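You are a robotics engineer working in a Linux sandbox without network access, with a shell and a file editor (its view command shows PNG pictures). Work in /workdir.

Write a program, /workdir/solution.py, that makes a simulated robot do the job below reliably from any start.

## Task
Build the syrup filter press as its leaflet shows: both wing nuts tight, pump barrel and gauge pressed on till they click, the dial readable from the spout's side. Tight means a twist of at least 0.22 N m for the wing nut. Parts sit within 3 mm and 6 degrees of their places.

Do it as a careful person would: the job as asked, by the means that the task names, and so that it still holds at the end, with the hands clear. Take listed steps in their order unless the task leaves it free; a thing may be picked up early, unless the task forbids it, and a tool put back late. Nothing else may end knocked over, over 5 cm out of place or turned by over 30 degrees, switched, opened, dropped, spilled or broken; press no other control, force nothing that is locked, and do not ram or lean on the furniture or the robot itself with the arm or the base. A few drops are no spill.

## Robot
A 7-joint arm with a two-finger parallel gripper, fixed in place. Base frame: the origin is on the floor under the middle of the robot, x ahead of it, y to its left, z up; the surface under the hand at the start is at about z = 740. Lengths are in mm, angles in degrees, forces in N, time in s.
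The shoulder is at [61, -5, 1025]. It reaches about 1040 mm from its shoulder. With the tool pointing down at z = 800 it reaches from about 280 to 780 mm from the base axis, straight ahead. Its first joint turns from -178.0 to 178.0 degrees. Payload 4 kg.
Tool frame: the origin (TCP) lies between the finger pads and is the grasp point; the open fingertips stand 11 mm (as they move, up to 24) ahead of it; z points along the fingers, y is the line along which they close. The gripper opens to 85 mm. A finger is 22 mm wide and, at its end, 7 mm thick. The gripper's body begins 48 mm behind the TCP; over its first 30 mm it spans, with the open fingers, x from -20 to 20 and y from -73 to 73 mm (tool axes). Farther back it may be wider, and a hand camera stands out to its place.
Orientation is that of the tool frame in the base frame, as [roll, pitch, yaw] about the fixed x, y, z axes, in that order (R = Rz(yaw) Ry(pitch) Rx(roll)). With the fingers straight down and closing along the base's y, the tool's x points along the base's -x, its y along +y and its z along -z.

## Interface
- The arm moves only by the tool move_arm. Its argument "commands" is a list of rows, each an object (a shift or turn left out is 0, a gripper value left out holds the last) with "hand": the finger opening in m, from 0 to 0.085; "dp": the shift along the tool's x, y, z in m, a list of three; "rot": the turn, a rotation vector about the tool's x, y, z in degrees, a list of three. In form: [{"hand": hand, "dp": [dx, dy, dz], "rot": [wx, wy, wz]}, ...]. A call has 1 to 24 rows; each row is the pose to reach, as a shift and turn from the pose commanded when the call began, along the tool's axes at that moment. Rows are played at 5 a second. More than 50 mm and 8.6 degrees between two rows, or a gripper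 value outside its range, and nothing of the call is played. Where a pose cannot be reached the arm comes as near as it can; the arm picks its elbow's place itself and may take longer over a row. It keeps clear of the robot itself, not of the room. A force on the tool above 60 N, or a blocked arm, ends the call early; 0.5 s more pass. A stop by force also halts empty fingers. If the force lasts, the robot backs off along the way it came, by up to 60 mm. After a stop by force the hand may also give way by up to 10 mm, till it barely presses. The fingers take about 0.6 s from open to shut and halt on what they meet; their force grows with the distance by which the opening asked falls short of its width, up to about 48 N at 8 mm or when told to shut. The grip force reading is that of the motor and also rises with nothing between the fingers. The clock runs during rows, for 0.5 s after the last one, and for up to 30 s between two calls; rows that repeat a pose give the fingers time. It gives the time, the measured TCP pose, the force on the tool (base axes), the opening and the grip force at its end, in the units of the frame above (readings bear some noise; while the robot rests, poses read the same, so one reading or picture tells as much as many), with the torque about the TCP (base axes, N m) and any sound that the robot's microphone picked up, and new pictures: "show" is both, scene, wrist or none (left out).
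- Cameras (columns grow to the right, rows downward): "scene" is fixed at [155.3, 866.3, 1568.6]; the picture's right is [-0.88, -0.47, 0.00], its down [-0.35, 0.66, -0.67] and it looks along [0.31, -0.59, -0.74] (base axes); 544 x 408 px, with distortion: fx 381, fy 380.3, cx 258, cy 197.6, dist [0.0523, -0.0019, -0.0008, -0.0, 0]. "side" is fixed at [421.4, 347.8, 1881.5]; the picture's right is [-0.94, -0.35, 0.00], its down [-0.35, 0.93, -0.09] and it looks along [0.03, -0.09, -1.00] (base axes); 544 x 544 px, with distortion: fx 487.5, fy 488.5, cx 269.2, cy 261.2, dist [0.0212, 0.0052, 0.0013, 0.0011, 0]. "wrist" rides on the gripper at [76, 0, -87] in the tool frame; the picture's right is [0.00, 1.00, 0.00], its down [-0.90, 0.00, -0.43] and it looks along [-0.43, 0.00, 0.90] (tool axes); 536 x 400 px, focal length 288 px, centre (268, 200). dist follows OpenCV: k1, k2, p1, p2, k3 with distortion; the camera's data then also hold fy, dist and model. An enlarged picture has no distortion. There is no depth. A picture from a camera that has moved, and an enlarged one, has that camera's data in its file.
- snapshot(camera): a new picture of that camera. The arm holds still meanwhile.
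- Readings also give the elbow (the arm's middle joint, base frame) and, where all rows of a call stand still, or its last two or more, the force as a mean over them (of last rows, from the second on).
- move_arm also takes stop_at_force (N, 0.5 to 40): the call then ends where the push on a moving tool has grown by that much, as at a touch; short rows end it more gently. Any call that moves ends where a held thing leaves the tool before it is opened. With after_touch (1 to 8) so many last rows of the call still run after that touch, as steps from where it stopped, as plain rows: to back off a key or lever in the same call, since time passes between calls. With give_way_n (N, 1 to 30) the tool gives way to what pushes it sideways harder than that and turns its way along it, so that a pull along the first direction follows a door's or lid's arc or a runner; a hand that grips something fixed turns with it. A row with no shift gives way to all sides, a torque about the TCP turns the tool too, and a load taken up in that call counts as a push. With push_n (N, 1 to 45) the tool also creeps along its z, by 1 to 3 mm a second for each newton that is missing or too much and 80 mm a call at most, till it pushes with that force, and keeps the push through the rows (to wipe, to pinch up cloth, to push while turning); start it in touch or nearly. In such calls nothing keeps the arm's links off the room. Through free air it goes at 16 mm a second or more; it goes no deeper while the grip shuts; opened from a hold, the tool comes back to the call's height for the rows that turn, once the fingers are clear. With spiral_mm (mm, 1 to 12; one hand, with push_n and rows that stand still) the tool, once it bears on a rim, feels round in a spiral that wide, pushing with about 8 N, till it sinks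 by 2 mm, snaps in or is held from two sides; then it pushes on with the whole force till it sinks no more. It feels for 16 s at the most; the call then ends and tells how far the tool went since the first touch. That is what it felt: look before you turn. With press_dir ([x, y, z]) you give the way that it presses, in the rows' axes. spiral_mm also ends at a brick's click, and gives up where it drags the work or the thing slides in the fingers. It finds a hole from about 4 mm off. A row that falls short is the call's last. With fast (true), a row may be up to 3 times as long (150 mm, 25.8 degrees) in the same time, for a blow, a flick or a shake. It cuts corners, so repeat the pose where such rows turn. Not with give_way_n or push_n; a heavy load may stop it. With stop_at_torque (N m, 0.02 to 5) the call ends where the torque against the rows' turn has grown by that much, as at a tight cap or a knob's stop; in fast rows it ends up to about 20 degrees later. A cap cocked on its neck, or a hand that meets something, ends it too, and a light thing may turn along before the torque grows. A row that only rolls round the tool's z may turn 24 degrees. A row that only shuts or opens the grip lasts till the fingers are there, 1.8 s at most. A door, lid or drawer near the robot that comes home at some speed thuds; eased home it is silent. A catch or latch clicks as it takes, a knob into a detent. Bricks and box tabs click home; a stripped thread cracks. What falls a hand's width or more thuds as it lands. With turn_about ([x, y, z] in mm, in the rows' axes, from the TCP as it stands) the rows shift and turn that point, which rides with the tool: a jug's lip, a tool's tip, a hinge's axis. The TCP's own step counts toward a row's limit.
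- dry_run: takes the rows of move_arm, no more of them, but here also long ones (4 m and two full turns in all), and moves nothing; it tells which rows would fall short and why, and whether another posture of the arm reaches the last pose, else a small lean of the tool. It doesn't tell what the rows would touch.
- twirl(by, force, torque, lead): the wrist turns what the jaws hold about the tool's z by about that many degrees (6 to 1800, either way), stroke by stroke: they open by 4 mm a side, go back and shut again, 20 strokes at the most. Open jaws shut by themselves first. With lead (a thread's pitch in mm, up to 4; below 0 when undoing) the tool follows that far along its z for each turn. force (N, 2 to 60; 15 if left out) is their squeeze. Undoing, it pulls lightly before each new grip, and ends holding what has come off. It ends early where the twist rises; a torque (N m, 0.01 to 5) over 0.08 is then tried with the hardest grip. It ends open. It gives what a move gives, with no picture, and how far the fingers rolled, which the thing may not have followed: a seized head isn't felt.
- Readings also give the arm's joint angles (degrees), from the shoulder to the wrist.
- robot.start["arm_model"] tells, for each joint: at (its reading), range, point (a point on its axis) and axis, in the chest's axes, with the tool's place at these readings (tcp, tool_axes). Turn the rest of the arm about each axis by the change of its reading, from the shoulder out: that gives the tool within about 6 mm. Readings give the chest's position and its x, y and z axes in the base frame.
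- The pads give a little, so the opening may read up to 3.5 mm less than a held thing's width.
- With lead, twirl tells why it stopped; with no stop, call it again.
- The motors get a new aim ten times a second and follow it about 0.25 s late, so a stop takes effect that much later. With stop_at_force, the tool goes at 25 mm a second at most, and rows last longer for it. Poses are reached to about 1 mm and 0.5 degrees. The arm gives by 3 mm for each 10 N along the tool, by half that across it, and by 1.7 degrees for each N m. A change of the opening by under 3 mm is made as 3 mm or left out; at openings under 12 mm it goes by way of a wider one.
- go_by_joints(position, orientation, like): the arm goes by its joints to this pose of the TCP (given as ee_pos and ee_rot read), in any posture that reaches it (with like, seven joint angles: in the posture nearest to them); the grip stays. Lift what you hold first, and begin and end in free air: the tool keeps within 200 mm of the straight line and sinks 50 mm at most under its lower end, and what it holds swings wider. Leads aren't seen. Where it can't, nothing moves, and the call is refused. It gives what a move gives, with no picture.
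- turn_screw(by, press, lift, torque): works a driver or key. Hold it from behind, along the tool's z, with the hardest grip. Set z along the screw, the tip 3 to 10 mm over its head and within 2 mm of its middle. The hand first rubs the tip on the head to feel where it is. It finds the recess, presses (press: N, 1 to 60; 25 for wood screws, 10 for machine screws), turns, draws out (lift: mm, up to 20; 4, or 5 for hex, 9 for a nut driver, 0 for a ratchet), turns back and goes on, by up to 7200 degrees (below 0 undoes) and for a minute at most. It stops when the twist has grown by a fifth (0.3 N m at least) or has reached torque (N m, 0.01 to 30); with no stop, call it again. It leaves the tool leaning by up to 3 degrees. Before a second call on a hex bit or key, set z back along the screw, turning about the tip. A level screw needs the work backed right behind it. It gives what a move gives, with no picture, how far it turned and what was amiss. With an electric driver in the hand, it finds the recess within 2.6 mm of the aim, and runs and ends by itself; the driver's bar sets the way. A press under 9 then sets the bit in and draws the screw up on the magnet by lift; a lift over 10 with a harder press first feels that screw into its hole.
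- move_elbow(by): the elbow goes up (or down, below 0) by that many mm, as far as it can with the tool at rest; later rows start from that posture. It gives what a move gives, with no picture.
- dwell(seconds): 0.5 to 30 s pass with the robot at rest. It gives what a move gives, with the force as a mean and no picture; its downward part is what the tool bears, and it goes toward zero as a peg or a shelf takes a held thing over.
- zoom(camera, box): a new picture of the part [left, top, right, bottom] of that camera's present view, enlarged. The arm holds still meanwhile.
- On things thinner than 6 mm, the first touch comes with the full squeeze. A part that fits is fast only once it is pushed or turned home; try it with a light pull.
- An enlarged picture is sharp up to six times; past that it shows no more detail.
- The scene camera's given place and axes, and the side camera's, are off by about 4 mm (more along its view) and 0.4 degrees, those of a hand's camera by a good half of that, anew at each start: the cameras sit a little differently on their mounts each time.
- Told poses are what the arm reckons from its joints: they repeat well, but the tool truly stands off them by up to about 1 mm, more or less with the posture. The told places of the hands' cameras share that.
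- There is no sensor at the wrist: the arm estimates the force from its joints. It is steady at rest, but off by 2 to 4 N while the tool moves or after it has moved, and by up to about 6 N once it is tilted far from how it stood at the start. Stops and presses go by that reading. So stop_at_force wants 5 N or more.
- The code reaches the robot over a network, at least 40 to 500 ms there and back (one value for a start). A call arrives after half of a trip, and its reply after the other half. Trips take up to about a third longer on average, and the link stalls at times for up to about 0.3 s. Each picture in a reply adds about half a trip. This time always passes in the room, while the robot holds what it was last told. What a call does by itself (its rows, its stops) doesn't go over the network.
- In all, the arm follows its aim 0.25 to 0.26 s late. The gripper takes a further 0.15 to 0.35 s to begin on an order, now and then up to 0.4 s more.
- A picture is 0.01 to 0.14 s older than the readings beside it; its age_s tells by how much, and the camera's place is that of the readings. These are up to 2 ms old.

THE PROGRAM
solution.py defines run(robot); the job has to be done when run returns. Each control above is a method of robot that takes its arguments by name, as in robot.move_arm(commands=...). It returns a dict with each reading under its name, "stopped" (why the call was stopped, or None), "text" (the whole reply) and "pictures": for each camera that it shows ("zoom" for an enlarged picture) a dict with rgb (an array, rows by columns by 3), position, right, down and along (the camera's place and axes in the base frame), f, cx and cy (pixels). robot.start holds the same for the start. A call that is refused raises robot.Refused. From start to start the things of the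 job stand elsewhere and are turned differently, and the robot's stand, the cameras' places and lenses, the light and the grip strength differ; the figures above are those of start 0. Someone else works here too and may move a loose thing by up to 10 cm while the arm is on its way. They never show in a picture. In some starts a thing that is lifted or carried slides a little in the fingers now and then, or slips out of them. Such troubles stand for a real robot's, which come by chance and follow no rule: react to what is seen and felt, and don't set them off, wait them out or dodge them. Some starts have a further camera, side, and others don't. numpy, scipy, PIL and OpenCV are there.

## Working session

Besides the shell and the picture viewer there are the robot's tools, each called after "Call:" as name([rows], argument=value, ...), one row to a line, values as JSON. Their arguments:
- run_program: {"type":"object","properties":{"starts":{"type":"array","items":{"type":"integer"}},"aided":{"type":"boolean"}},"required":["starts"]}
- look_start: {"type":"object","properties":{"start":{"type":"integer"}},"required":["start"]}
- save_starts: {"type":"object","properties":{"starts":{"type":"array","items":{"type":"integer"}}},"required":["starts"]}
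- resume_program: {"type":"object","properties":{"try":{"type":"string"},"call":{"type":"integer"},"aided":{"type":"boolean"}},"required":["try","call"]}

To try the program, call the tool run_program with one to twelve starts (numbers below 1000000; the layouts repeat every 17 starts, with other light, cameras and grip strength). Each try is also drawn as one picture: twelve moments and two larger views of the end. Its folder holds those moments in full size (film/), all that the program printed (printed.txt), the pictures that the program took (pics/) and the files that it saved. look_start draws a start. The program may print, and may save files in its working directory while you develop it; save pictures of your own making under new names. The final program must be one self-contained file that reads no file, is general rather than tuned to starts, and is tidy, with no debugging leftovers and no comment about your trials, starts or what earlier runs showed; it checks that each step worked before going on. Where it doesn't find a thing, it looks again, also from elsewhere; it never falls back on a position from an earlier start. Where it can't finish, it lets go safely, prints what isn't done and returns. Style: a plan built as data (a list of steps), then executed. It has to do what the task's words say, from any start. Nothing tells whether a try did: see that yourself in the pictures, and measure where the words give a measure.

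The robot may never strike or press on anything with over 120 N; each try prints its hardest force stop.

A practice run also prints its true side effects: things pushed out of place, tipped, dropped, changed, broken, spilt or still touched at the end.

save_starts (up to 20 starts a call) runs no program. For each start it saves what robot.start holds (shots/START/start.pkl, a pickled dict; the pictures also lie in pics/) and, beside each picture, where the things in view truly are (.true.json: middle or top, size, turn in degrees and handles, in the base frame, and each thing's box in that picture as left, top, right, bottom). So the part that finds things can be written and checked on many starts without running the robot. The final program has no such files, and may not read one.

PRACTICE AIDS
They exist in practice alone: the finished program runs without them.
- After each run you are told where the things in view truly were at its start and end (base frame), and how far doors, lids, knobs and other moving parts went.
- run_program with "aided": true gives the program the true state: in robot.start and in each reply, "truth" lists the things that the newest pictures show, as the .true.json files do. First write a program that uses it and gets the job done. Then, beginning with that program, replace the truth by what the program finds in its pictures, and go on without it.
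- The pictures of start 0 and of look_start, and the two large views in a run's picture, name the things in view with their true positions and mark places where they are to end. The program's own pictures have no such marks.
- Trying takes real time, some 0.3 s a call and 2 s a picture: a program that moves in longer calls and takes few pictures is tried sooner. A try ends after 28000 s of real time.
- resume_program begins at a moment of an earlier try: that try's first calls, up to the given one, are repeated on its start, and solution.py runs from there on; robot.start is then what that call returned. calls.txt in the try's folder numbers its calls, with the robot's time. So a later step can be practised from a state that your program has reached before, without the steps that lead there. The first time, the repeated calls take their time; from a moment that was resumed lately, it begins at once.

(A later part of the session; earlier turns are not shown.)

```bash
cd /workdir && cat src/c_kin.py src/d_pic.py src/f_arm.py
```

```text
# ---------------------------------------------------------------- the arm's joints

class Chain:
    """Forward and inverse kinematics from the robot's arm model, for many poses at once."""

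    def __init__(self, start):
        model = start["arm_model"]
        chest = pose(start["chest position"], np.transpose(start["chest axes"]))
        self.at = np.array(model["at"])
        self.low, self.high = np.transpose(model["range"])
        self.low[5] = 0.0  # the wrist always bends the same way
        self.points = carry(chest, model["point"])
        self.axes = unit(np.array(model["axis"]) @ chest[:3, :3].T)
        self.tool = chest @ pose(model["tcp"], Rotation.from_matrix(np.transpose(model["tool_axes"])).as_matrix())
        self.foot = self.points[0] * [1, 1, 0]

    def forward(self, joints):
        """Tool poses, and a point and the direction of each joint's axis."""
        joints = np.atleast_2d(joints)
        frames = np.tile(np.eye(4), (len(joints), 1, 1))
        step = frames.copy()
        points, axes = [], []
        for point, axis, turn in zip(self.points, self.axes, np.radians(joints - self.at).T):
            points.append(frames[:, :3, :3] @ point + frames[:, :3, 3])
            axes.append(frames[:, :3, :3] @ axis)
            step[:, :3, :3] = Rotation.from_rotvec(turn[:, None] * axis).as_matrix()
            step[:, :3, 3] = point - step[:, :3, :3] @ point
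            frames = frames @ step
        return frames @ self.tool, np.stack(points, 1), np.stack(axes, 1)

    def solve(self, tools, swivel=0.0):
        """Joint angles with the third joint at swivel, and how far each set is from its limits."""
        tools = np.reshape(tools, (-1, 4, 4))
        wrists = tools[:, :3, 3] - 310 * tools[:, :3, 2] - self.foot
        bearing = np.degrees(np.arctan2(wrists[:, 1], wrists[:, 0]))
        joints = np.tile([0.0, 35, swivel, 85, 0, 60, 0], (len(tools), 1))
        joints[:, 0] = bearing + 0.7 * swivel
        joints[:, 6] = np.degrees(np.arctan2(tools[:, 1, 1], tools[:, 0, 1])) + 90 - bearing
        free = [0, 1, 3, 4, 5, 6]
        for _ in range(40):
            reached, points, axes = self.forward(joints)
            turn = Rotation.from_matrix(tools[:, :3, :3] @ reached[:, :3, :3].transpose(0, 2, 1)).as_rotvec()
            miss = np.hstack([(tools - reached)[:, :3, 3] / 300, turn])
            if np.abs(miss).max() < 2e-4:
                break
            levers = np.cross(axes, reached[:, None, :3, 3] - points) / 300
            slopes = np.concatenate([levers, axes], 2)[:, free]
            normal = slopes @ slopes.transpose(0, 2, 1) + 1e-3 * np.eye(6)
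            step = np.degrees(np.linalg.solve(normal, slopes @ miss[..., None])[..., 0])
            joints[:, free] += step / np.maximum(1, np.abs(step).max(1, keepdims=True) / 25)
            joints[:, 3] = np.maximum(joints[:, 3], 3)
            flipped = joints[:, 5] < 0
            joints[flipped, 4:] = joints[flipped, 4:] * [1, -1, 1] + [180, 0, 180]
        joints = wrap(joints)
        margin = np.minimum(joints - self.low, self.high - joints).min(1)
        return joints, np.where(length(miss) < 0.005, margin, -99.0)


# ---------------------------------------------------------------- pictures

class Picture:
    """A picture of the hand camera, with the camera's pose and whatever stood in its way."""

    def __init__(self, data, camera, screens=()):
        self.rgb, self.f = data["rgb"], data["f"]
        self.centre = np.array([data["cx"], data["cy"]]) - 0.5
        self.camera, self.screens = camera, list(screens)
        red, green, blue = cv2.split(cv2.GaussianBlur(self.rgb.astype(np.float32), (0, 0), 0.8))
        total = red + green + blue + 60
        self.tones = cv2.merge([np.log(total), 4 * (red - green) / total, 2 * (red + green - 2 * blue) / total])

    def project(self, points):
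        local = carry(inverse(self.camera), points)
        return self.centre + self.f * local[..., :2] / np.maximum(local[..., 2:], 1), local[..., 2]

    def shows(self, points):
        """Which points are inside the picture and not behind the hand or what it holds."""
        pixels, _ = self.project(points)
        shown = np.all((pixels > 3) & (pixels < np.array(self.rgb.shape[1::-1]) - 4), axis=1)
        for shape, frame, slack in self.screens:
            back = inverse(frame)
            shown[shown] = ~shape.hides(carry(back, self.camera[:3, 3]), carry(back, points[shown]), slack)
        return shown


def sample(image, pixels):
    pixels = pixels.astype(np.float32)
    return cv2.remap(image, pixels[..., 0], pixels[..., 1], cv2.INTER_LINEAR, borderMode=cv2.BORDER_REPLICATE)


# ---------------------------------------------------------------- fitting a shape to the edges in pictures

def nudge(step):
    return pose(step[:3]) @ spin(*step[3:])


def search_lines(shape, frame, picture, offsets):
    """Across each visible edge point: the point, the way across, and the strength of the edges met."""
    points, directions = shape.outline(carry(inverse(frame), picture.camera[:3, 3]))
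    points, directions = carry(frame, points), directions @ frame[:3, :3].T
    sight = unit(points - picture.camera[:3, 3])
    across = np.cross(sight, directions)
    usable = picture.shows(points) & (length(across) > 0.25)
    if not usable.any():
        return np.zeros((0, 3)), np.zeros((0, 3)), np.zeros((0, len(offsets)))
    points, across, sight = points[usable], unit(across[usable]), sight[usable]
    pixels, depth = picture.project(points[:, None] + offsets[:, None] * across[:, None])
    tangent = unit(picture.project(points + np.cross(across, sight))[0] - picture.project(points)[0])[:, None]
    normal = tangent[..., ::-1] * [1, -1]
    change = sum(sample(picture.tones, pixels + along * tangent + normal)
                 - sample(picture.tones, pixels + along * tangent - normal) for along in (-1.5, 0, 1.5)) / 3
    strength = length(change)
    peak = np.zeros(strength.shape, bool)
    peak[:, 1:-1] = (strength[:, 1:-1] >= strength[:, :-2]) & (strength[:, 1:-1] > strength[:, 2:])
    return points, across, peak * (strength ** 2 / (strength ** 2 + 0.08 ** 2))


def nearest_peaks(strength, offsets, width):
    """For each place on each line: the edge that draws it most, and how strongly."""
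    order = np.argsort(-strength, axis=1)[:, :8]
    places, weights = offsets[order], np.take_along_axis(strength, order, 1)
    pull = weights[:, None] * np.exp(-0.5 * ((offsets[:, None] - places[:, None]) / width) ** 2)
    best = pull.argmax(2)
    return np.take_along_axis(places, best, 1), pull.max(2)


def fit(shape, guess, pictures, doubt, axes=np.eye(4), reach=6.0):
    """The pose near guess whose edges best meet those in the pictures, and the share of edges met.

    doubt is how far the guess may be off: three shifts and three turns in the given axes.
    """
    doubt = np.maximum(doubt, 1e-3)
    pivot = pose(carry(guess, shape.middle), axes[:3, :3])
    random = np.random.default_rng(0)
    moved, frame, quality = np.zeros(6), guess, 0.0
    fine = max(0.25, 0.7 * min(length(pivot[:3, 3] - picture.camera[:3, 3]) / picture.f for picture in pictures))
    for span, starts, scatter in ((reach, 60, 1.0), (reach / 2, 30, 0.4), (5 * fine, 1, 0), (4 * fine, 1, 0)):
        span = max(span, 4 * fine)
        offsets = np.linspace(-span, span, 81)
        points, across, strength = map(np.vstack, zip(*[search_lines(shape, frame, p, offsets) for p in pictures]))
        if len(points) < 15:
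            return frame, 0.0
        levers = points - pivot[:3, 3] - axes[:3, :3] @ moved[:3]
        slopes = np.hstack([across @ axes[:3, :3], np.radians(np.cross(levers, across) @ axes[:3, :3])])
        steps = random.normal(size=(starts, 6)) * doubt * scatter
        steps[0] = 0
        lines = np.arange(len(points))
        for width in np.geomspace(max(span / 5, fine), max(span / 20, fine), 3):
            places, pull = nearest_peaks(strength, offsets, width)
            stiffness = 8 * (width / doubt) ** 2
            for _ in range(5):
                spot = np.clip(np.rint((steps @ slopes.T + span) * 40 / span).astype(int), 0, 80)
                weights = pull[lines, spot]
                normal = (weights[:, None] * slopes.T) @ slopes + np.diag(stiffness)
                aim = (weights * places[lines, spot]) @ slopes - stiffness * moved
                steps = np.linalg.solve(normal, aim[..., None])[..., 0]
        best = np.argmax(weights.sum(1) - 4 * (((moved + steps) / doubt) ** 2).sum(1))
        moved, quality = moved + steps[best], weights[best].mean()
        frame = pivot @ nudge(moved) @ inverse(pivot) @ guess
    return frame, quality


# ---------------------------------------------------------------- the arm

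class Arm:
    """The robot's controls, in terms of poses."""

    def __init__(self, robot):
        self.robot, self.reading, self.chain = robot, dict(robot.start), Chain(robot.start)
        self.opening, self.aim = self.width, self.tool
        first = robot.start["pictures"]["wrist"]
        axes = Rotation.from_matrix(np.transpose([first["right"], first["down"], first["along"]])).as_matrix()
        self.view = Picture(first, pose(first["position"], axes))
        self.mount = inverse(self.tool) @ self.view.camera

    @property
    def tool(self):
        return pose(self.reading["ee_pos"], Rotation.from_euler("xyz", self.reading["ee_rot"], degrees=True).as_matrix())

    @property
    def width(self):
        return float(np.clip(self.reading["width"], 0, 85))

    @property
    def joints(self):
        return np.array(self.reading["joint angles"])

    @property
    def force(self):
        return np.array(self.reading["contact_force"])

    def call(self, control, **arguments):
        reply = getattr(self.robot, control)(**arguments)
        self.reading.update(reply)
        if control != "zoom":
            self.aim = self.tool
        return reply

    def rows(self, steps, **options):
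        """Plays poses given in the present tool frame; returns why the arm stopped early, if it did."""
        commands = [{"hand": self.opening / 1000, "dp": list(step[:3, 3] / 1000), "rot": list(turn_of(step))}
                    for step in steps]
        return self.call("move_arm", commands=commands, **options)["stopped"]

    def move(self, *poses, stride=40.0, rest=2, **options):
        """Goes through the poses in straight lines; returns why the arm stopped early, if it did.

        Half of what the last move missed by is made up for.
        """
        path = [between(self.aim, self.tool, 0.5)]
        for goal in poses:
            last = path[-1]
            count = int(max(length((goal - last)[:3, 3]) / stride, length(turn_of(inverse(last) @ goal)) / 8)) + 1
            path += [between(last, goal, (row + 1) / count) for row in range(count)]
        path += [path[-1]] * rest
        for first in range(0, len(path) - 1, 24):
            stopped = self.rows(inverse(path[first]) @ np.array(path[first + 1:first + 25]), **options)
            if stopped:
                return stopped
        self.aim = path[-1]
        return None

    def grip(self, opening):
        self.opening = float(np.clip(opening, 0, 85))
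        self.rows([np.eye(4)])

    def swing(self, joints):
        """Goes to these joint angles along a straight line in joint space."""
        start = self.joints
        pieces = int(abs(joints[0] - start[0]) / 60) + 1
        for aim in np.linspace(start, joints, pieces + 1)[1:]:
            path = self.chain.forward(np.linspace(self.joints, aim, 9))[0]
            orientation = Rotation.from_matrix(path[-1, :3, :3]).as_euler("xyz", degrees=True)
            try:
                stopped = self.call("go_by_joints", position=list(path[-1, :3, 3]), orientation=list(orientation),
                                    like=list(aim))["stopped"]
            except self.robot.Refused:
                stopped = self.move(*path[1:])
            if stopped:
                raise Trouble(f"the arm was stopped on its way: {stopped}")

    def snap(self, points, screens=()):
        """An enlarged picture that takes in these points."""
        self.view.camera = self.tool @ self.mount
        size = np.array(self.view.rgb.shape[1::-1], float)
        pixels = np.clip(self.view.project(points)[0], 0, size)
        low, high = pixels.min(0) - 14, pixels.max(0) + 14
        half = np.clip(((high - low) / size).max(), 1 / 6, 1) * size / 2
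        middle = np.clip((low + high) / 2, half, size - half)
        return self.zoom(np.r_[middle - half, middle + half], screens)

    def zoom(self, box, screens=()):
        data = self.call("zoom", camera="wrist", box=[float(side) for side in box])["pictures"]["zoom"]
        width = round(self.width)
        own = [(fingers(width), self.tool, 1.0), *[(solid, self.tool, 2.0) for solid in hand(width).solids[:3]]]
        return Picture(data, self.tool @ self.mount, [*own, *screens])

    def calibrate(self):
        """Finds how the camera sits on its mount from where it sees the open fingers."""
        pads = finger_pads(85.2)
        pictures = [self.snap(carry(self.tool, solid.corners)) for solid in pads.solids[2:]]
        for picture in pictures:
            picture.screens = []
        seen, quality = fit(pads, self.tool, pictures, [4, 4, 4, 1.5, 1.5, 1.5], self.tool, reach=10)
        if quality > 0.7:
            self.mount = inverse(seen) @ pictures[0].camera
        return quality > 0.7
```

```bash
cd /workdir && cat src/g_plan.py src/h_job.py
```

```text
# ---------------------------------------------------------------- what stands on the table

PLATES = ("pad", "frame", "waffle", "head")
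LIFT = 35.0


@dataclass(eq=False)
class Thing:
    kind: str
    frame: np.ndarray
    seat: np.ndarray = None  # its pose in the stand's frame, once it is built in

    @property
    def shape(self):
        return SHAPES[self.kind]

    @property
    def middle(self):
        return carry(self.frame, self.shape.middle)

    @property
    def tilt(self):
        return angle(self.frame[:3, 2], UP)


class Relief:
    """The height of whatever stands on each square millimetre of the table."""

    def __init__(self, things, table):
        self.fine = np.full(MAP_SIZE, table, np.float32)
        for thing in things:
            for solid in thing.shape.solids:
                spots = cells(carry(thing.frame, solid.corners))
                patch = tuple(slice(low, high + 1) for low, high in zip(spots.min(0), spots.max(0)))
                places = np.dstack(np.mgrid[patch]) + MAP_CORNER
                self.fine[patch] = np.maximum(self.fine[patch], solid.tops(thing.frame, places))
        self.coarse = cv2.dilate(self.fine, np.ones((13, 13)))

    def gap(self, frames, points, coarse=False):
        """For each frame, the least height of its points above the relief."""
        frames = np.reshape(frames, (-1, 4, 4)).astype(np.float32)
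        points = points.astype(np.float32) @ frames[:, :3, :3].transpose(0, 2, 1) + frames[:, None, :3, 3]
        spots = cells(points)
        return (points[..., 2] - (self.coarse if coarse else self.fine)[spots[..., 0], spots[..., 1]]).min(1)

    def crowding(self, tools, width, stroke):
        """For each tool pose, a cost for how little room the hand has there; infinite if it has none."""
        room = self.gap(tools, hand(width + stroke).skin(12), coarse=True)
        cost = np.where(room > 4, np.maximum(0, 20 - room) / 10, np.inf)
        for margin, penalty in ((0.5, np.inf), (2.0, 3.0), (4.0, 1.0)):
            left = np.flatnonzero(np.isfinite(cost))
            if len(left):
                cost[left[self.gap(tools[left], fingers(width, stroke, margin).skin(3)) < 0.3]] += penalty
        return cost


# ---------------------------------------------------------------- choosing a grip

@dataclass
class Pinch:
    """A way to take a thing: a point between the fingers, their closing line, and how far the tips pass the point."""
    point: np.ndarray
    across: np.ndarray
    width: float
    depths: tuple
    cost: float = 0.0
    firm: bool = True  # whether it holds the thing well enough to turn it over or to build it in
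    stroke: float = 12.0


@dataclass
class Move:
    """A grip, as the tool's pose in the thing's frame, and where the thing goes with it."""
    pinch: Pinch
    hold: np.ndarray
    goal: np.ndarray


def pinches(thing):
    """The ways to take a thing as it stands or lies, in the base frame."""
    frame, lying = thing.frame, 30 < thing.tilt < 150
    x, y, axis = frame[:3, :3].T
    level = unit(np.cross(axis, UP))
    around = [unit(np.cos(turn) * x + np.sin(turn) * y) for turn in np.radians(np.arange(0, 180, 15))]

    def at(*point):
        return carry(frame, point)

    if thing.kind in PLATES:
        depths = (4.5, 3.0, 2.0, 1.0) if thing.kind == "pad" else (5.0, 2.0)
        return [Pinch(at(along, 0, THICKNESS[thing.kind] / 2), y, PLATE_WIDTH, depths, abs(along) / 12)
                for along in (0, -15, 15, -30, 30, -50, 50)]
    if thing.kind == "nut" and not lying:
        return [Pinch(at(0, 0, 17), x, 38, (7.0, 4.0), stroke=10)]
    if thing.kind == "nut":
        ways = [Pinch(at(0, 0, z), level, 38, (7.0, 5.0), abs(z - 16) / 3, stroke=8) for z in (16, 11, 21)]
        ways += [Pinch(at(0, 0, 11.5), np.cross(UP, level), 23, (6.0, 3.0), 1, False, 8)]
        ways += [Pinch(at(0, 0, 5.5) + 6 * UP, np.cross(UP, level), 11, (2.0,), 4, False, 8)]
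        ways += [Pinch(at(side * 13, 0, 24), level, 11, (5.0,), 3, False, 6) for side in (-1, 1)]
        return ways
    width, heights, depths = {"gauge": (36, (21,), (9.0, 6.0)), "barrel": (33, (60, 45), (9.0, 5.0)),
                              "plunger": (30, (90,), (9.0, 5.0))}[thing.kind]
    return [Pinch(at(0, 0, z), across, width, depths, rank) for rank, z in enumerate(heights)
            for across in ([level] if lying else around)]


def grips(pinch, leans):
    """Tool poses for a pinch, and what each costs."""
    down = -unit(UP - pinch.across * pinch.across[2])
    tools, costs = [], []
    for y in (pinch.across, -pinch.across):
        square = pose(pinch.point, np.transpose([np.cross(y, down), y, down]))
        for lean in leans:
            for rank, depth in enumerate(pinch.depths):
                tools.append(square @ spin(y=lean) @ shift(z=depth - fingertip(pinch.width)))
                costs.append(pinch.cost + rank + abs(lean) / 12)
    return np.array(tools), np.array(costs)


def strain(chain, tools):
    """Joint angles for each tool pose, and a cost for being near the arm's limits; infinite beyond them."""
    joints, margin = chain.solve(tools)
    margin = np.minimum(margin, joints[:, 3] - 10)
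    return joints, np.where(margin > 6, np.maximum(0, 25 - margin) / 8, np.inf)


def choose_move(arm, relief, thing, goals, seating):
    """The cheapest way to take the thing to one of the goals, or None. For seating, the hand ends nearly upright."""
    best, least, chain = None, np.inf, arm.chain
    goals = np.reshape(goals, (-1, 4, 4))
    firm = seating or any(abs(angle(goal[:3, 2], UP) - thing.tilt) > 30 for goal in goals)
    rise, steepest = (4.0, 32.0) if seating else (0.0, 72.0)
    for pinch in pinches(thing):
        if pinch.cost > least or firm and not pinch.firm:
            continue
        leans = (0, -10, 10, -20, 20, -30, 30, -35, 40, *(() if thing.kind in PLATES else (50, 55, 60, 65)))
        tools, costs = grips(pinch, leans)
        costs += relief.crowding(tools, pinch.width, pinch.stroke)
        tools, costs = tools[costs < least], costs[costs < least]
        if not len(tools):
            continue
        joints, extra = strain(chain, tools)
        costs += extra + strain(chain, shift(z=LIFT) @ tools)[1] + np.abs(joints - arm.joints).max(1) / 150
        holds = inverse(thing.frame) @ tools
        grip, goal = np.mgrid[:len(tools), :len(goals)].reshape(2, -1)
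        ends = goals[goal] @ holds[grip]
        slants = np.degrees(np.arccos(np.clip(-ends[:, 2, 2], -1, 1)))
        totals = np.where(slants < steepest, costs[grip] + slants / 10, np.inf)
        order = np.argsort(totals)
        for batch in np.split(order, np.arange(100, len(order), 100)):
            batch = batch[totals[batch] < least]
            if len(batch):
                totals[batch] += relief.crowding(shift(z=rise) @ ends[batch], pinch.width, pinch.stroke)
                batch = batch[totals[batch] < least]
            if len(batch):
                arrival, extra = strain(chain, ends[batch])
                totals[batch] += extra + np.abs(arrival - joints[grip[batch]]).max(1) / 200
                pick = batch[np.argmin(totals[batch])]
                if totals[pick] < least:
                    best, least = Move(pinch, holds[grip[pick]], goals[goal[pick]]), totals[pick]
    return best


# ---------------------------------------------------------------- handling parts

def above(tool, height):
    """The tool pose drawn back from a grip, upward and square to the closing line."""
    return pose(height * unit(UP - tool[:3, 1] * tool[2, 1])) @ tool


def apart(a, b):
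    """The distance and the angle between two poses."""
    return length((a - b)[:3, 3]), length(turn_of(inverse(a) @ b))


def level_axes(frame):
    """Axes with z up and x along the thing's own x, or across its axis if it lies on its side."""
    x = frame[:3, 0] if abs(frame[2, 2]) > 0.85 else np.cross(frame[:3, 2], UP)
    return spin(z=heading(x))


class Handler:
    """Looks at, takes, carries and sets down the things on the table."""

    def __init__(self, robot):
        self.arm = Arm(robot)
        self.things, self.table = [], TABLE
        self.held, self.in_hand = None, None

    def relief(self, without=None):
        return Relief([thing for thing in self.things if thing not in (without, self.held)], self.table)

    def screens(self, subject):
        """The parts that may hide some of the subject."""
        if self.held:
            self.held.frame = self.arm.tool @ self.in_hand
        return [(thing.shape, thing.frame, 0.8) for thing in self.things
                if thing is not subject and thing.kind in PARTS and length(thing.middle - subject.middle) < 220]

    def raised(self, tool, body, level):
        """The pose lifted till all of the body is above the level, and drawn in where it would be out of reach."""
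        tool = shift(z=max(0, level - carry(tool, body)[:, 2].min())) @ tool
        inward = unit((self.arm.chain.foot - tool[:3, 3]) * [1, 1, 0])
        options = np.array([pose(step * inward) @ tool for step in (0, 20, 40, 70, 110)])
        joints, cost = strain(self.arm.chain, options)
        best = np.argmin(cost + np.arange(len(options)))
        return (options[best], joints[best]) if np.isfinite(cost[best]) else (None, None)

    def travel(self, goal):
        """Takes the hand and its load to the goal, over everything in between."""
        arm, relief = self.arm, self.relief()
        width = round(arm.width)
        body = np.vstack([hand(width).skin(12), fingers(width).skin(8)])
        if self.held:
            body = np.vstack([body, carry(self.in_hand, self.held.shape.skin(8))])
        distance, turn = apart(arm.tool, goal)
        straight = [between(arm.tool, goal, share) for share in np.linspace(0, 1, 12)]
        if distance < 150 and turn < 35 and relief.gap(straight, body, coarse=True).min() > 3:
            return self.go(goal)
        for level in self.table + np.array([150, 190, 230, 280, 330]):
            (lifted, first), (arrival, last) = self.raised(arm.tool, body, level), self.raised(goal, body, level)
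            if first is None:
                lifted, first = arm.tool, arm.joints
            if last is not None and relief.gap(arm.chain.forward(np.linspace(first, last, 60))[0], body, True).min() > 10:
                self.go(lifted, rest=0)
                arm.swing(last)
                return self.go(goal)
        raise Trouble("there is no free way for the arm")

    def go(self, *poses, **options):
        stopped = self.arm.move(*poses, **options)
        if stopped:
            raise Trouble(f"the arm was stopped: {stopped}")

    def sight(self, thing):
        """Measures where the thing stands; returns whether it is about where it was."""
        picture = self.arm.snap(carry(thing.frame, thing.shape.corners), self.screens(thing))
        lying = 30 < thing.tilt < 150
        doubt = [3, 3, 1, 1, 6 if lying else 1, 4]
        frame, quality = fit(thing.shape, thing.frame, [picture], doubt, level_axes(thing.frame))
        log("sight", thing.kind, quality, frame[:3, 3] - thing.frame[:3, 3], turn_of(frame @ inverse(thing.frame)))
        keep(picture, thing.shape, frame)
        if quality > 0.4:
            thing.frame = frame
        return quality > 0.4

    def sight_held(self):
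        """Measures how the held thing sits in the fingers."""
        thing, tool = self.held, self.arm.tool
        thing.frame = tool @ self.in_hand
        picture = self.arm.snap(carry(thing.frame, thing.shape.corners))
        frame, quality = fit(thing.shape, thing.frame, [picture], [3, 2, 3, 2, 4, 2], tool)
        log("held", thing.kind, quality, (inverse(tool) @ frame - self.in_hand)[:3, 3],
            turn_of(inverse(tool) @ frame @ inverse(self.in_hand)))
        keep(picture, thing.shape, frame)
        self.in_hand = inverse(tool) @ frame

    def take(self, thing, choose):
        """Grips and lifts the thing by the move that choose gives; returns that move."""
        arm, seen = self.arm, False
        for _ in range(8):
            move = choose()
            tool = thing.frame @ move.hold
            arm.opening = move.pinch.width + move.pinch.stroke
            distance, turn = apart(arm.tool, above(tool, LIFT))
            if seen and distance < 5 and turn < 4:
                break
            self.travel(above(tool, LIFT if seen and distance < 80 and turn < 10 else 95))
            seen = self.sight(thing)
            if not seen:
                raise Trouble("not seen")
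        self.go(above(tool, 18))
        self.go(above(tool, 7), stride=6)
        stopped = arm.move(tool, stride=3, stop_at_force=8)
        log("at grip", stopped, (inverse(tool) @ arm.tool)[:3, 3], arm.force)
        arm.grip(move.pinch.width - 9)
        log("gripped", arm.width, arm.reading["finger_force"], arm.force)
        if abs(arm.width - move.pinch.width + 1) > 4:
            raise Trouble("missed")
        self.held, self.in_hand = thing, inverse(arm.tool) @ thing.frame
        self.go(above(arm.tool, LIFT), stride=15)
        return move

    def bring(self, frame, **options):
        """Moves the held thing straight to this pose."""
        return self.arm.move(frame @ inverse(self.in_hand), **options)

    def let_go(self, stroke):
        self.held.frame = self.arm.tool @ self.in_hand
        self.held = None
        self.arm.grip(self.arm.width + stroke)

    def set_down(self, move):
        thing = self.held
        self.travel(shift(z=LIFT) @ move.goal @ inverse(self.in_hand))
        self.sight_held()
        self.bring(shift(z=6) @ move.goal, stride=15)
        stopped = self.bring(shift(z=-4) @ move.goal, stride=2, stop_at_force=5)
        log("down", stopped, (self.arm.tool @ self.in_hand - move.goal)[:3, 3], self.arm.force)
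        self.let_go(move.pinch.stroke)
        self.go(above(self.arm.tool, LIFT + 15), stride=20)
        thing.frame = move.goal

    def free_spots(self, thing):
        """A few level places with room around them, between the things that are known to be on the table."""
        heights = self.relief(thing).fine
        ground = np.zeros(MAP_SIZE, np.uint8)
        corners = np.vstack([carry(other.frame, other.shape.corners) for other in self.things if other is not thing])
        cv2.fillConvexPoly(ground, cv2.convexHull(cells(corners)[:, ::-1].copy()), 1)
        uneven = cv2.dilate(heights, np.ones((3, 3))) - heights > 1
        room = cv2.distanceTransform(ground * (heights < self.table + 8) * ~uneven, cv2.DIST_L2, 5)
        places = np.dstack(np.mgrid[:MAP_SIZE[0], :MAP_SIZE[1]]) + MAP_CORNER
        merit = np.minimum(room, 90) - np.maximum(0, np.abs(length(places - self.arm.chain.foot[:2]) - 520) - 60) / 3
        merit -= length(places - thing.middle[:2]) / 20
        merit[room < thing.shape.radius + 12] = -np.inf
        spots = []
        while len(spots) < 4 and np.isfinite(merit.max()):
            spot = np.unravel_index(merit.argmax(), MAP_SIZE)
            spots.append(np.r_[places[spot], heights[spot]])
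            merit[length(places - places[spot]) < 70] = -np.inf
        return spots

    def resting(self, thing, attitude):
        """Poses at the free spots in which the thing keeps this attitude, turned every way."""
        corners = thing.shape.corners @ attitude.T
        middle = attitude @ thing.shape.middle
        centred = pose([-middle[0], -middle[1], -corners[:, 2].min()], attitude)
        return [pose(spot) @ spin(z=yaw) @ centred for spot in self.free_spots(thing) for yaw in range(0, 360, 30)]
```

```bash
cd /workdir && cat x_dev.py dev.py e5.py e6.py kv.py blob.py t_plan.py
```

```text
import pickle as _pk
_T0=[None]
_ARM=[None]
def log(*a):
    def f(x):
        if isinstance(x,np.ndarray): return '['+' '.join('%.1f'%v for v in x.ravel())+']'
        if isinstance(x,(float,np.floating)): return '%.2f'%x
        return str(x)
    open('log.txt','a').write('%5.1f '%(_ARM[0].reading['clock'] if _ARM[0] else 0)+' '.join(map(f,a))+'\n')
_N=[0]
def keep(picture,shape,frame):
    _N[0]+=1
    name=[k for k,v in SHAPES.items() if v is shape]
    _pk.dump(dict(png=cv2.imencode('.png',picture.rgb)[1],f=picture.f,centre=picture.centre,camera=picture.camera,kind=name[0] if name else '',frame=frame,tool=_ARM[0].tool,width=_ARM[0].width,clock=_ARM[0].reading['clock'],truth=_ARM[0].reading.get('truth'),
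       screens=[([k for k,v in SHAPES.items() if v is s][0],F,m) for s,F,m in picture.screens if any(v is s for v in SHAPES.values())]),open('k%03d.pkl'%_N[0],'wb'))
    open('log.txt','a').write('      (k%03d)\n'%_N[0]) if 0 else None
_NAMES={'filter press stand':'stand','filter pad':'pad','open frame':'frame','waffle plate':'waffle','head plate':'head','wing nut':'nut','pressure gauge':'gauge','pump barrel':'barrel','pump plunger':'plunger','filter press leaflet':'leaflet','press plate tray':'plate tray','filter pad tray':'pad tray'}
def true_things(truth):
    out=[]
    for t in {(t['name'],tuple(t['centre'])):t for t in truth}.values():
        k=_NAMES[t['name']]
        out.append(Thing(k,pose(t['centre'])@spin(z=t['yaw'])@spin(x=90 if t['tilt']>60 else 0)@pose(-SHAPES[k].middle)))
        out[-1].true=t
    pads=[t for t in out if t.kind=='pad']
    if not any(t.kind=='pad tray' for t in out):
        c=np.mean([t.middle for t in pads],0); R=pads[0].frame[:3,:3]
        out.append(Thing('pad tray',pose([c[0],c[1],740],R)@spin(z=-90)@shift(y=42)))
    return out
_CALLS=[0]
_call=Arm.call
def _counted(self,control,**a):
    r=_call(self,control,**a); _CALLS[0]+=1
    if 'heard' in r.get('text',''): log('   HEARD',r.get('heard'))
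    return r
Arm.call=_counted
def checkpoint(h,name):
    st=dict(things=[(t.kind,t.frame,t.seat) for t in h.things],mount=h.arm.mount,opening=h.arm.opening,table=h.table,reading={k:v for k,v in h.arm.reading.items() if k not in('pictures','truth')},
        view=dict(rgb=np.zeros(h.arm.view.rgb.shape,'u1'),f=h.arm.view.f,cx=h.arm.view.centre[0]+.5,cy=h.arm.view.centre[1]+.5),chain=h.arm.chain.__dict__,held=h.things.index(h.held) if h.held else None,in_hand=h.in_hand,calls=_CALLS[0])
    _pk.dump(st,open('cp_%s.pkl'%name,'wb')); log('CHECKPOINT',name,_CALLS[0])
def restore(robot,blob,cls):
    import zlib,base64
    st=_pk.loads(zlib.decompress(base64.b64decode(blob)))
    h=cls.__new__(cls); a=h.arm=Arm.__new__(Arm); _ARM[0]=a
    a.robot=robot; a.reading=dict(st['reading']); a.reading.update(robot.start); a.chain=Chain.__new__(Chain); a.chain.__dict__=st['chain']; a.opening=st['opening']; a.mount=st['mount']; a.aim=a.tool; a.view=Picture(st['view'],np.eye(4))
    h.things=[Thing(*t) for t in st['things']]; h.table=st['table']; h.held=None if st['held'] is None else h.things[st['held']]; h.in_hand=st['in_hand']; _CALLS[0]=st['calls']
    return h
def why(s): return 'TOUCH' if s and 'as much as was asked' in s else s
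import glob,pickle,sys,time
import numpy as np, cv2
np.set_printoptions(precision=2,suppress=True,linewidth=170)
def load(*names):
    g=sys.modules['__main__'].__dict__
    for n in names: exec(compile(open(f'/workdir/src/{n}.py').read(),n,'exec'),g)
def datasets():
    out={}
    for f in sorted(glob.glob('/workdir/runs/00[67]_*/data.pkl')):
        out[int(f.split('start')[1].split('/')[0])]=f
    return dict(sorted(out.items()))
def data(f):
    d=pickle.load(open(f,'rb'))
    for p in d['pics']: p['rgb']=cv2.imdecode(p['png'],1)
    return d
def sheet(ims,out='/workdir/v/m.png',cols=4,size=None):
    if size: ims=[cv2.resize(i,size,interpolation=cv2.INTER_AREA) for i in ims]
    h=max(i.shape[0] for i in ims); w=max(i.shape[1] for i in ims)
    ims=[cv2.copyMakeBorder(i if i.ndim==3 else cv2.merge([i]*3),0,h-i.shape[0],0,w-i.shape[1],0) for i in ims]
    while len(ims)%cols: ims.append(ims[0]*0)
    cv2.imwrite(out,np.vstack([np.hstack(ims[i:i+cols]) for i in range(0,len(ims),cols)])[...,::-1])
def rect(p,O,X,Y,w,h,s):
    u,v=np.meshgrid((np.arange(int(w*s))/s-w/2),(h/2-np.arange(int(h*s))/s))
    P=np.array(O)+u[...,None]*np.array(X)+v[...,None]*np.array(Y)
    q=(P-p['position'])@np.array([p['right'],p['down'],p['along']]).T
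    im=cv2.remap(p['rgb'],(p['cx']-.5+p['f']*q[...,0]/q[...,2]).astype('f4'),(p['cy']-.5+p['f']*q[...,1]/q[...,2]).astype('f4'),cv2.INTER_CUBIC)
    for x in np.arange(-(w//10)*5,w/2,5):
        for y in np.arange(-(h//10)*5,h/2,5):
            cv2.circle(im,(int((x+w/2)*s),int((h/2-y)*s)),2 if x%10==0 and y%10==0 else 1,(0,0,255) if x and y else (255,0,0),-1)
    return im
NAMES={'filter press stand':'stand','filter pad':'pad','open frame':'frame','waffle plate':'waffle','head plate':'head','wing nut':'nut','pressure gauge':'gauge','pump barrel':'barrel','pump plunger':'plunger','filter press leaflet':'leaflet','press plate tray':'tray','filter pad tray':'tray'}
def G(): return sys.modules['__main__']
def truepose(t):
    g=G(); k=NAMES[t['name']]
    R=g.spin(z=t['yaw'])@g.spin(x=90 if t['tilt']>60 else 0)
    return g.pose(t['centre'])@R@g.pose(-g.SHAPES[k].middle)
def overlay(pic,items,crop=None,scale=1):
    g=G(); im=cv2.resize(pic.rgb,None,fx=scale,fy=scale,interpolation=cv2.INTER_CUBIC); allp=[]
    for shape,frame,col in items:
        pts,_=shape.outline(g.carry(g.inverse(frame),pic.camera[:3,3])); pts=g.carry(frame,pts); pts=pts[pic.shows(pts)]
        px=(pic.project(pts)[0]+.5)*scale-.5; allp.append(px)
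        for u,v in px: cv2.circle(im,(int(round(u*8)),int(round(v*8))),5,col,-1,cv2.LINE_AA,3)
    if crop:
        px=np.vstack(allp)
        if len(px):
            a=np.maximum(px.min(0)-crop,0).astype(int); b=(px.max(0)+crop).astype(int); im=im[a[1]:b[1],a[0]:b[0]]
    return im
def kept(f):
    g=G(); d=pickle.load(open(f,'rb'))
    C=d['camera']; p=g.Picture(dict(rgb=cv2.imdecode(d['png'],1),f=d['f'],cx=d['centre'][0]+.5,cy=d['centre'][1]+.5),C)
    w=round(d['width']); p.screens=[(g.fingers(w),d['tool'],1.0),*[(s,d['tool'],2.0) for s in g.hand(w).solids[:3]],*[(g.SHAPES[k],F,m) for k,F,m in d['screens']]]
    return p,d
def show(files,cols=3,size=None,pads=False):
    g=G(); ims=[]
    for f in files:
        p,d=kept(f); im=overlay(p,[(g.SHAPES[d['kind']],d['frame'],(255,0,0))] if d['kind'] else [])
        if pads: p.screens=[]; p.rgb=im; im=overlay(p,[(g.finger_pads(d['width']),d['tool'],(0,255,0))])
        cv2.putText(im,f[-8:-4],(4,16),0,.55,(0,0,255),2); ims.append(im)
    sheet(ims,cols=cols,size=size)
def told(p,C=np.eye(4)):
    g=G(); return g.Picture(p,g.pose(p['position'],g.Rotation.from_matrix(np.transpose([p['right'],p['down'],p['along']])).as_matrix())@C)
TABLE=740.
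PARTS=("pad","frame","waffle","head","nut","gauge","barrel","plunger","stand")
def run(robot):
    h=Handler(robot); arm=h.arm; _ARM[0]=arm
    h.things=true_things(robot.start['truth'])
    arm.grip(85); log('cal',arm.calibrate(),arm.mount[:3,3],turn_of(arm.mount))
    stand=[t for t in h.things if t.kind=='stand'][0]
    for t in h.things:
        if t.kind=='frame' and t.true['tilt']>1:
            tools=np.array([downward(t.middle+[0,0,150],heading(t.frame[:3,0])+y) for y in(0,180)])
            h.travel(tools[strain(arm.chain,tools)[1].argmin()])
            p=arm.snap(carry(t.frame,t.shape.corners)*[1,1,1]); t.frame,q=fit(t.shape,t.frame,[p],[3,3,3,8,8,3],t.frame,reach=14); log('tilt',q,t.tilt,t.true['tilt'])
    z=50
    for k in ['pad','frame','pad','waffle','pad','frame','pad','head']:
        t=[t for t in h.things if t.kind==k and t.seat is None][0]
        seats=[shift(z=z)@spin(z=y) for y in ([0] if k=='head' else [0,180])]
        log('=====',k)
        move=h.take(t,lambda:choose_move(arm,h.relief(t),t,[stand.frame@s for s in seats],True))
        seat=inverse(stand.frame)@move.goal
        def at(height,y=0): return stand.frame@shift(y=y,z=height-z)@seat
        h.travel(at(ROD_TOP+25,85)@inverse(h.in_hand)); h.sight(stand)
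        h.travel(at(ROD_TOP+22)@inverse(h.in_hand)); h.sight_held()
        for hh in (12,6,3):
            h.bring(at(ROD_TOP+hh),stride=5); e=inverse(at(ROD_TOP+hh))@arm.tool@h.in_hand; log('over',e[:3,3],turn_of(e),arm.force)
        keep(arm.snap(carry(at(ROD_TOP+3),ring(12,0,(66*np.sign((inverse(at(0))@arm.tool@arm.mount)[0,3]),0)))),stand.shape,stand.frame)
        s=h.bring(at(ROD_TOP-12),stride=3,stop_at_force=8); e=inverse(at(0))@arm.tool@h.in_hand; log('enter',why(s),e[:3,3],turn_of(e),arm.force,np.array(arm.reading['wrist_torque']))
        if s: return
        s=h.bring(at(z+12),stride=5,stop_at_force=12); e=inverse(at(z))@arm.tool@h.in_hand; log('slide',why(s),e[:3,3],turn_of(e),arm.force)
        s=h.bring(at(z-3),stride=2,stop_at_force=6); e=inverse(at(z))@arm.tool@h.in_hand; log('seat',why(s),e[:3,3],turn_of(e),arm.force)
        h.let_go(12); t.seat=seat; t.frame=stand.frame@seat; z+=THICKNESS[k]
        h.go(above(arm.tool,100)); h.sight(t); h.sight(stand)
    checkpoint(h,'stack')
    for t in h.things:
        if t.kind in('nut','gauge','barrel','plunger','head','stand'):
            for y in ((0,120,240) if t.kind in('head','stand') else (0,)):
                tools=np.array([downward(t.middle+[0,0,90],y+yy,l) for yy in ((0,30) if y or t.kind in('head','stand') else range(0,360,30)) for l in(0,20)])
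                c=strain(arm.chain,tools)[1]
                if np.isfinite(c.min()): h.travel(tools[c.argmin()]); h.sight(t)
TABLE=740.
PARTS=("pad","frame","waffle","head","nut","gauge","barrel","plunger","stand")
def tail(r): return r['text'].split('chest axes')[1].split('\n',1)[1:] , r['stopped']
def run(robot):
    h=restore(robot,BLOB,Handler); arm=h.arm
    stand=[t for t in h.things if t.kind=='stand'][0]; t=h.held
    h.things.append(Thing('plate tray',pose((536,193,740))@spin(z=-49)))
    def roll(by,rate=24,dz=0,**k):
        n=int(np.ceil(abs(by)/rate)); return arm.rows([shift(z=dz*(i+1)/n)@spin(z=by*(i+1)/n) for i in range(n)]+[shift(z=dz)@spin(z=by)]*2,**k)
    def see(tag):
        p=arm.snap(carry(arm.tool@h.in_hand,t.shape.corners)); F,q=fit(t.shape,t.frame,[p],[2,2,2,1,1,10],arm.tool); t.frame=F; keep(p,t.shape,F)
        log(tag,'tool %.1f nut %.1f'%(heading(arm.tool[:3,0]),heading(F[:3,0])),q,F[2,3],arm.reading['wrist_torque'][2],arm.width,arm.reading['finger_force'],arm.force)
    t.frame=arm.tool@h.in_hand; see('open'); arm.grip(0); see('shut')
    for i in range(7): roll(5,2); see(i)
    arm.grip(50); see('open')
    h.go(shift(z=25)@arm.tool); h.go(pose(t.frame[:3,3]+[0,0,45])@spin(z=heading(t.frame[:3,0])+90)@spin(x=180)@spin(z=0) if abs(wrap(heading(t.frame[:3,0])+90-heading(arm.tool[:3,0])))<100 else pose(t.frame[:3,3]+[0,0,45])@spin(z=heading(t.frame[:3,0])-90)@spin(x=180))
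    arm.grip(28); h.go(shift(z=-17)@arm.tool,stride=4); arm.grip(0); see('boss')
    for i in range(16):
        roll(8,2); see(i)
        if abs(arm.reading['wrist_torque'][2])>1.5: break
    arm.grip(30); see('open'); h.held=None; h.go(above(arm.tool,70)); h.sight(stand)
    for k,x,z in(('gauge',GAUGE_X,121),('barrel',PUMP_X,121),('plunger',PUMP_X,133)):
        t=[t for t in h.things if t.kind==k][0]; log('=====',k)
        if k=='barrel':
            def choose(): return choose_move(arm,h.relief(t),t,goals,False)
            goals=h.resting(t,np.eye(3)); move=h.take(t,choose); log('lean',angle(arm.tool[:3,2],-UP),move.goal[:3,3]); h.set_down(move)
        move=h.take(t,lambda:choose_move(arm,h.relief(t),t,[stand.frame@shift(x,0,z+(75 if k=='plunger' else 15))@spin(z=y) for y in ([0] if k=='gauge' else range(0,360,30))],True))
        seat=inverse(stand.frame)@move.goal; seat[2,3]=z
        def at(hh): return stand.frame@shift(z=hh)@seat
        def where(): e=inverse(at(0))@arm.tool@h.in_hand; return np.r_[e[:3,3],turn_of(e)]
        e0=70 if k=='plunger' else 13
        h.travel(at(e0+25)@inverse(h.in_hand)); h.sight(stand); h.sight_held()
        head=[t for t in h.things if t.kind=='head'][0]; h.sight(head); d=inverse(stand.frame)@head.frame; log('head',d[:3,3],turn_of(d)); seat[:2,3]=carry(d,[x,0,0])[:2]
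        for hh in (12,4): h.bring(at(e0+hh),stride=5); log('over',where())
        s=h.bring(at(-8),stride=2 if k!='plunger' else 4,stop_at_force=6); log('enter',why(s),where(),arm.force)
        checkpoint(h,k)
        if k=='plunger':
            for f in (10,20): r=arm.call('move_arm',commands=[dict(hand=arm.opening/1000)]*10,push_n=f); log('push',f,where(),arm.force)
        h.let_go(12); t.seat=seat; h.go(above(arm.tool,30)); h.sight(t); d=inverse(stand.frame)@t.frame; log('loose',d[:3,3],turn_of(d))
        if k=='plunger': break
        arm.grip(23); top=t.shape.corners[:,2].max(); T=downward(carry(at(0),[0,0,top+fingertip(23)]),heading(arm.tool[:3,0])); h.go(shift(z=9)@T); s=arm.move(shift(z=-3)@T,stride=2,stop_at_force=6); log(why(s),(arm.tool-T)[:3,3])
        for f in (10,15,20,25,30,35,40,45):
            r=arm.call('move_arm',commands=[dict(hand=arm.opening/1000)]*5,push_n=f); log('push',f,(arm.tool-T)[:3,3],arm.force,arm.width)
            if r.get('heard'): break
        h.go(shift(z=50)@arm.tool); arm.grip(50); h.sight(t); d=inverse(stand.frame)@t.frame; log('end',d[:3,3],turn_of(d))
from dev import *
load('a_base','b_shapes','c_kin','d_pic')
# kv.py run n n n ... [p] [cN] [sN]
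a=sys.argv[1:]; run=glob.glob('runs/*'+a[0])[-1] if not a[0].startswith('runs') else a[0]
cols=[int(x[1:]) for x in a if x[0]=='c' and x[1:].isdigit()]; s=[int(x[1:]) for x in a[1:] if x[0]=='s' and x[1:].isdigit()]
show(['%s/k%03d.pkl'%(run,int(x)) for x in a[1:] if x.isdigit()],cols=cols[0] if cols else 3,size=(s[0],s[0]*400//536) if s else None,pads='p' in a)
import sys,zlib,base64,pickle
b=open(sys.argv[1],'rb').read(); print('BLOB=%r'%base64.b64encode(zlib.compress(b)).decode()); print('resume at call',pickle.loads(b)['calls'],file=sys.stderr)
from dev import *
load('a_base','b_shapes','c_kin','d_pic','g_plan')
import json
def world(i):
    seen={}
    for f in glob.glob(f'shots/{i}/pics/*.true.json'):
        for t in json.load(open(f))['things']: seen[(t['name'],tuple(t['centre']))]=t
    out=[]
    for t in seen.values():
        k={'press plate tray':'plate tray','filter pad tray':'pad tray'}.get(t['name'],NAMES[t['name']])
        out.append(Thing(k,pose(t['centre'])@spin(z=t['yaw'])@spin(x=90 if t['tilt']>60 else 0)@pose(-SHAPES[k].middle)))
        if k=='frame' and t['tilt']>2: out[-1].frame[2,3]=max(out[-1].frame[2,3],760)
    pads=[t for t in out if t.kind=='pad']
    if not any(t.kind=='pad tray' for t in out):
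        c=np.mean([t.middle for t in pads],0); R=pads[0].frame[:3,:3]
        out.append(Thing('pad tray',pose([c[0],c[1],740],R)@spin(z=-90)@shift(y=42)))
    return out,Chain(pickle.load(open(f'shots/{i}/start.pkl','rb')))
def lean(T): return np.degrees(np.arctan2(T[2,0],-T[2,2]))
if __name__=='__main__':
  for i in range(17):
    W,K=world(i); S=[t for t in W if t.kind=='stand'][0].frame; z=50; s=''; t0=time.time()
    for k in ['pad','frame','pad','waffle','pad','frame','pad','head','nut','nut','gauge','barrel','plunger']:
        c=[t for t in W if t.kind==k and t.seat is None]
        if not c: s+=' %s:-'%k[:2]; continue
        t=c[0]
        if k in PLATES: seat=shift(z=z); z+=THICKNESS[k]; yaws=[0] if k=='head' else [0,180]
        elif k=='nut': seat=shift(66*(1 if len(c)>1 else -1),0,138); yaws=range(0,360,30)
        elif k=='gauge': seat=shift(22,0,z); yaws=[0]
        else: seat=shift(-22,0,z+(0 if k=='barrel' else 15)); yaws=range(0,360,30)
        R=Relief([u for u in W if u is not t],740)
        m=choose_move(K,R,t,[S@seat@spin(z=y) for y in yaws],4)
        if m: s+=' %s:%d/%d'%(k[:2],round(lean(t.frame@m.hold)),round(lean(m.goal@m.hold)))+('@%d'%carry(inverse(t.frame),m.pinch.point)[0] if k in PLATES and m.pinch.cost else '')
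        else: s+=' %s:NONE'%k[:2]
        t.seat=seat; t.frame=S@seat
    print(i,s.replace(':0/0',''),'%.0fs'%(time.time()-t0))
```

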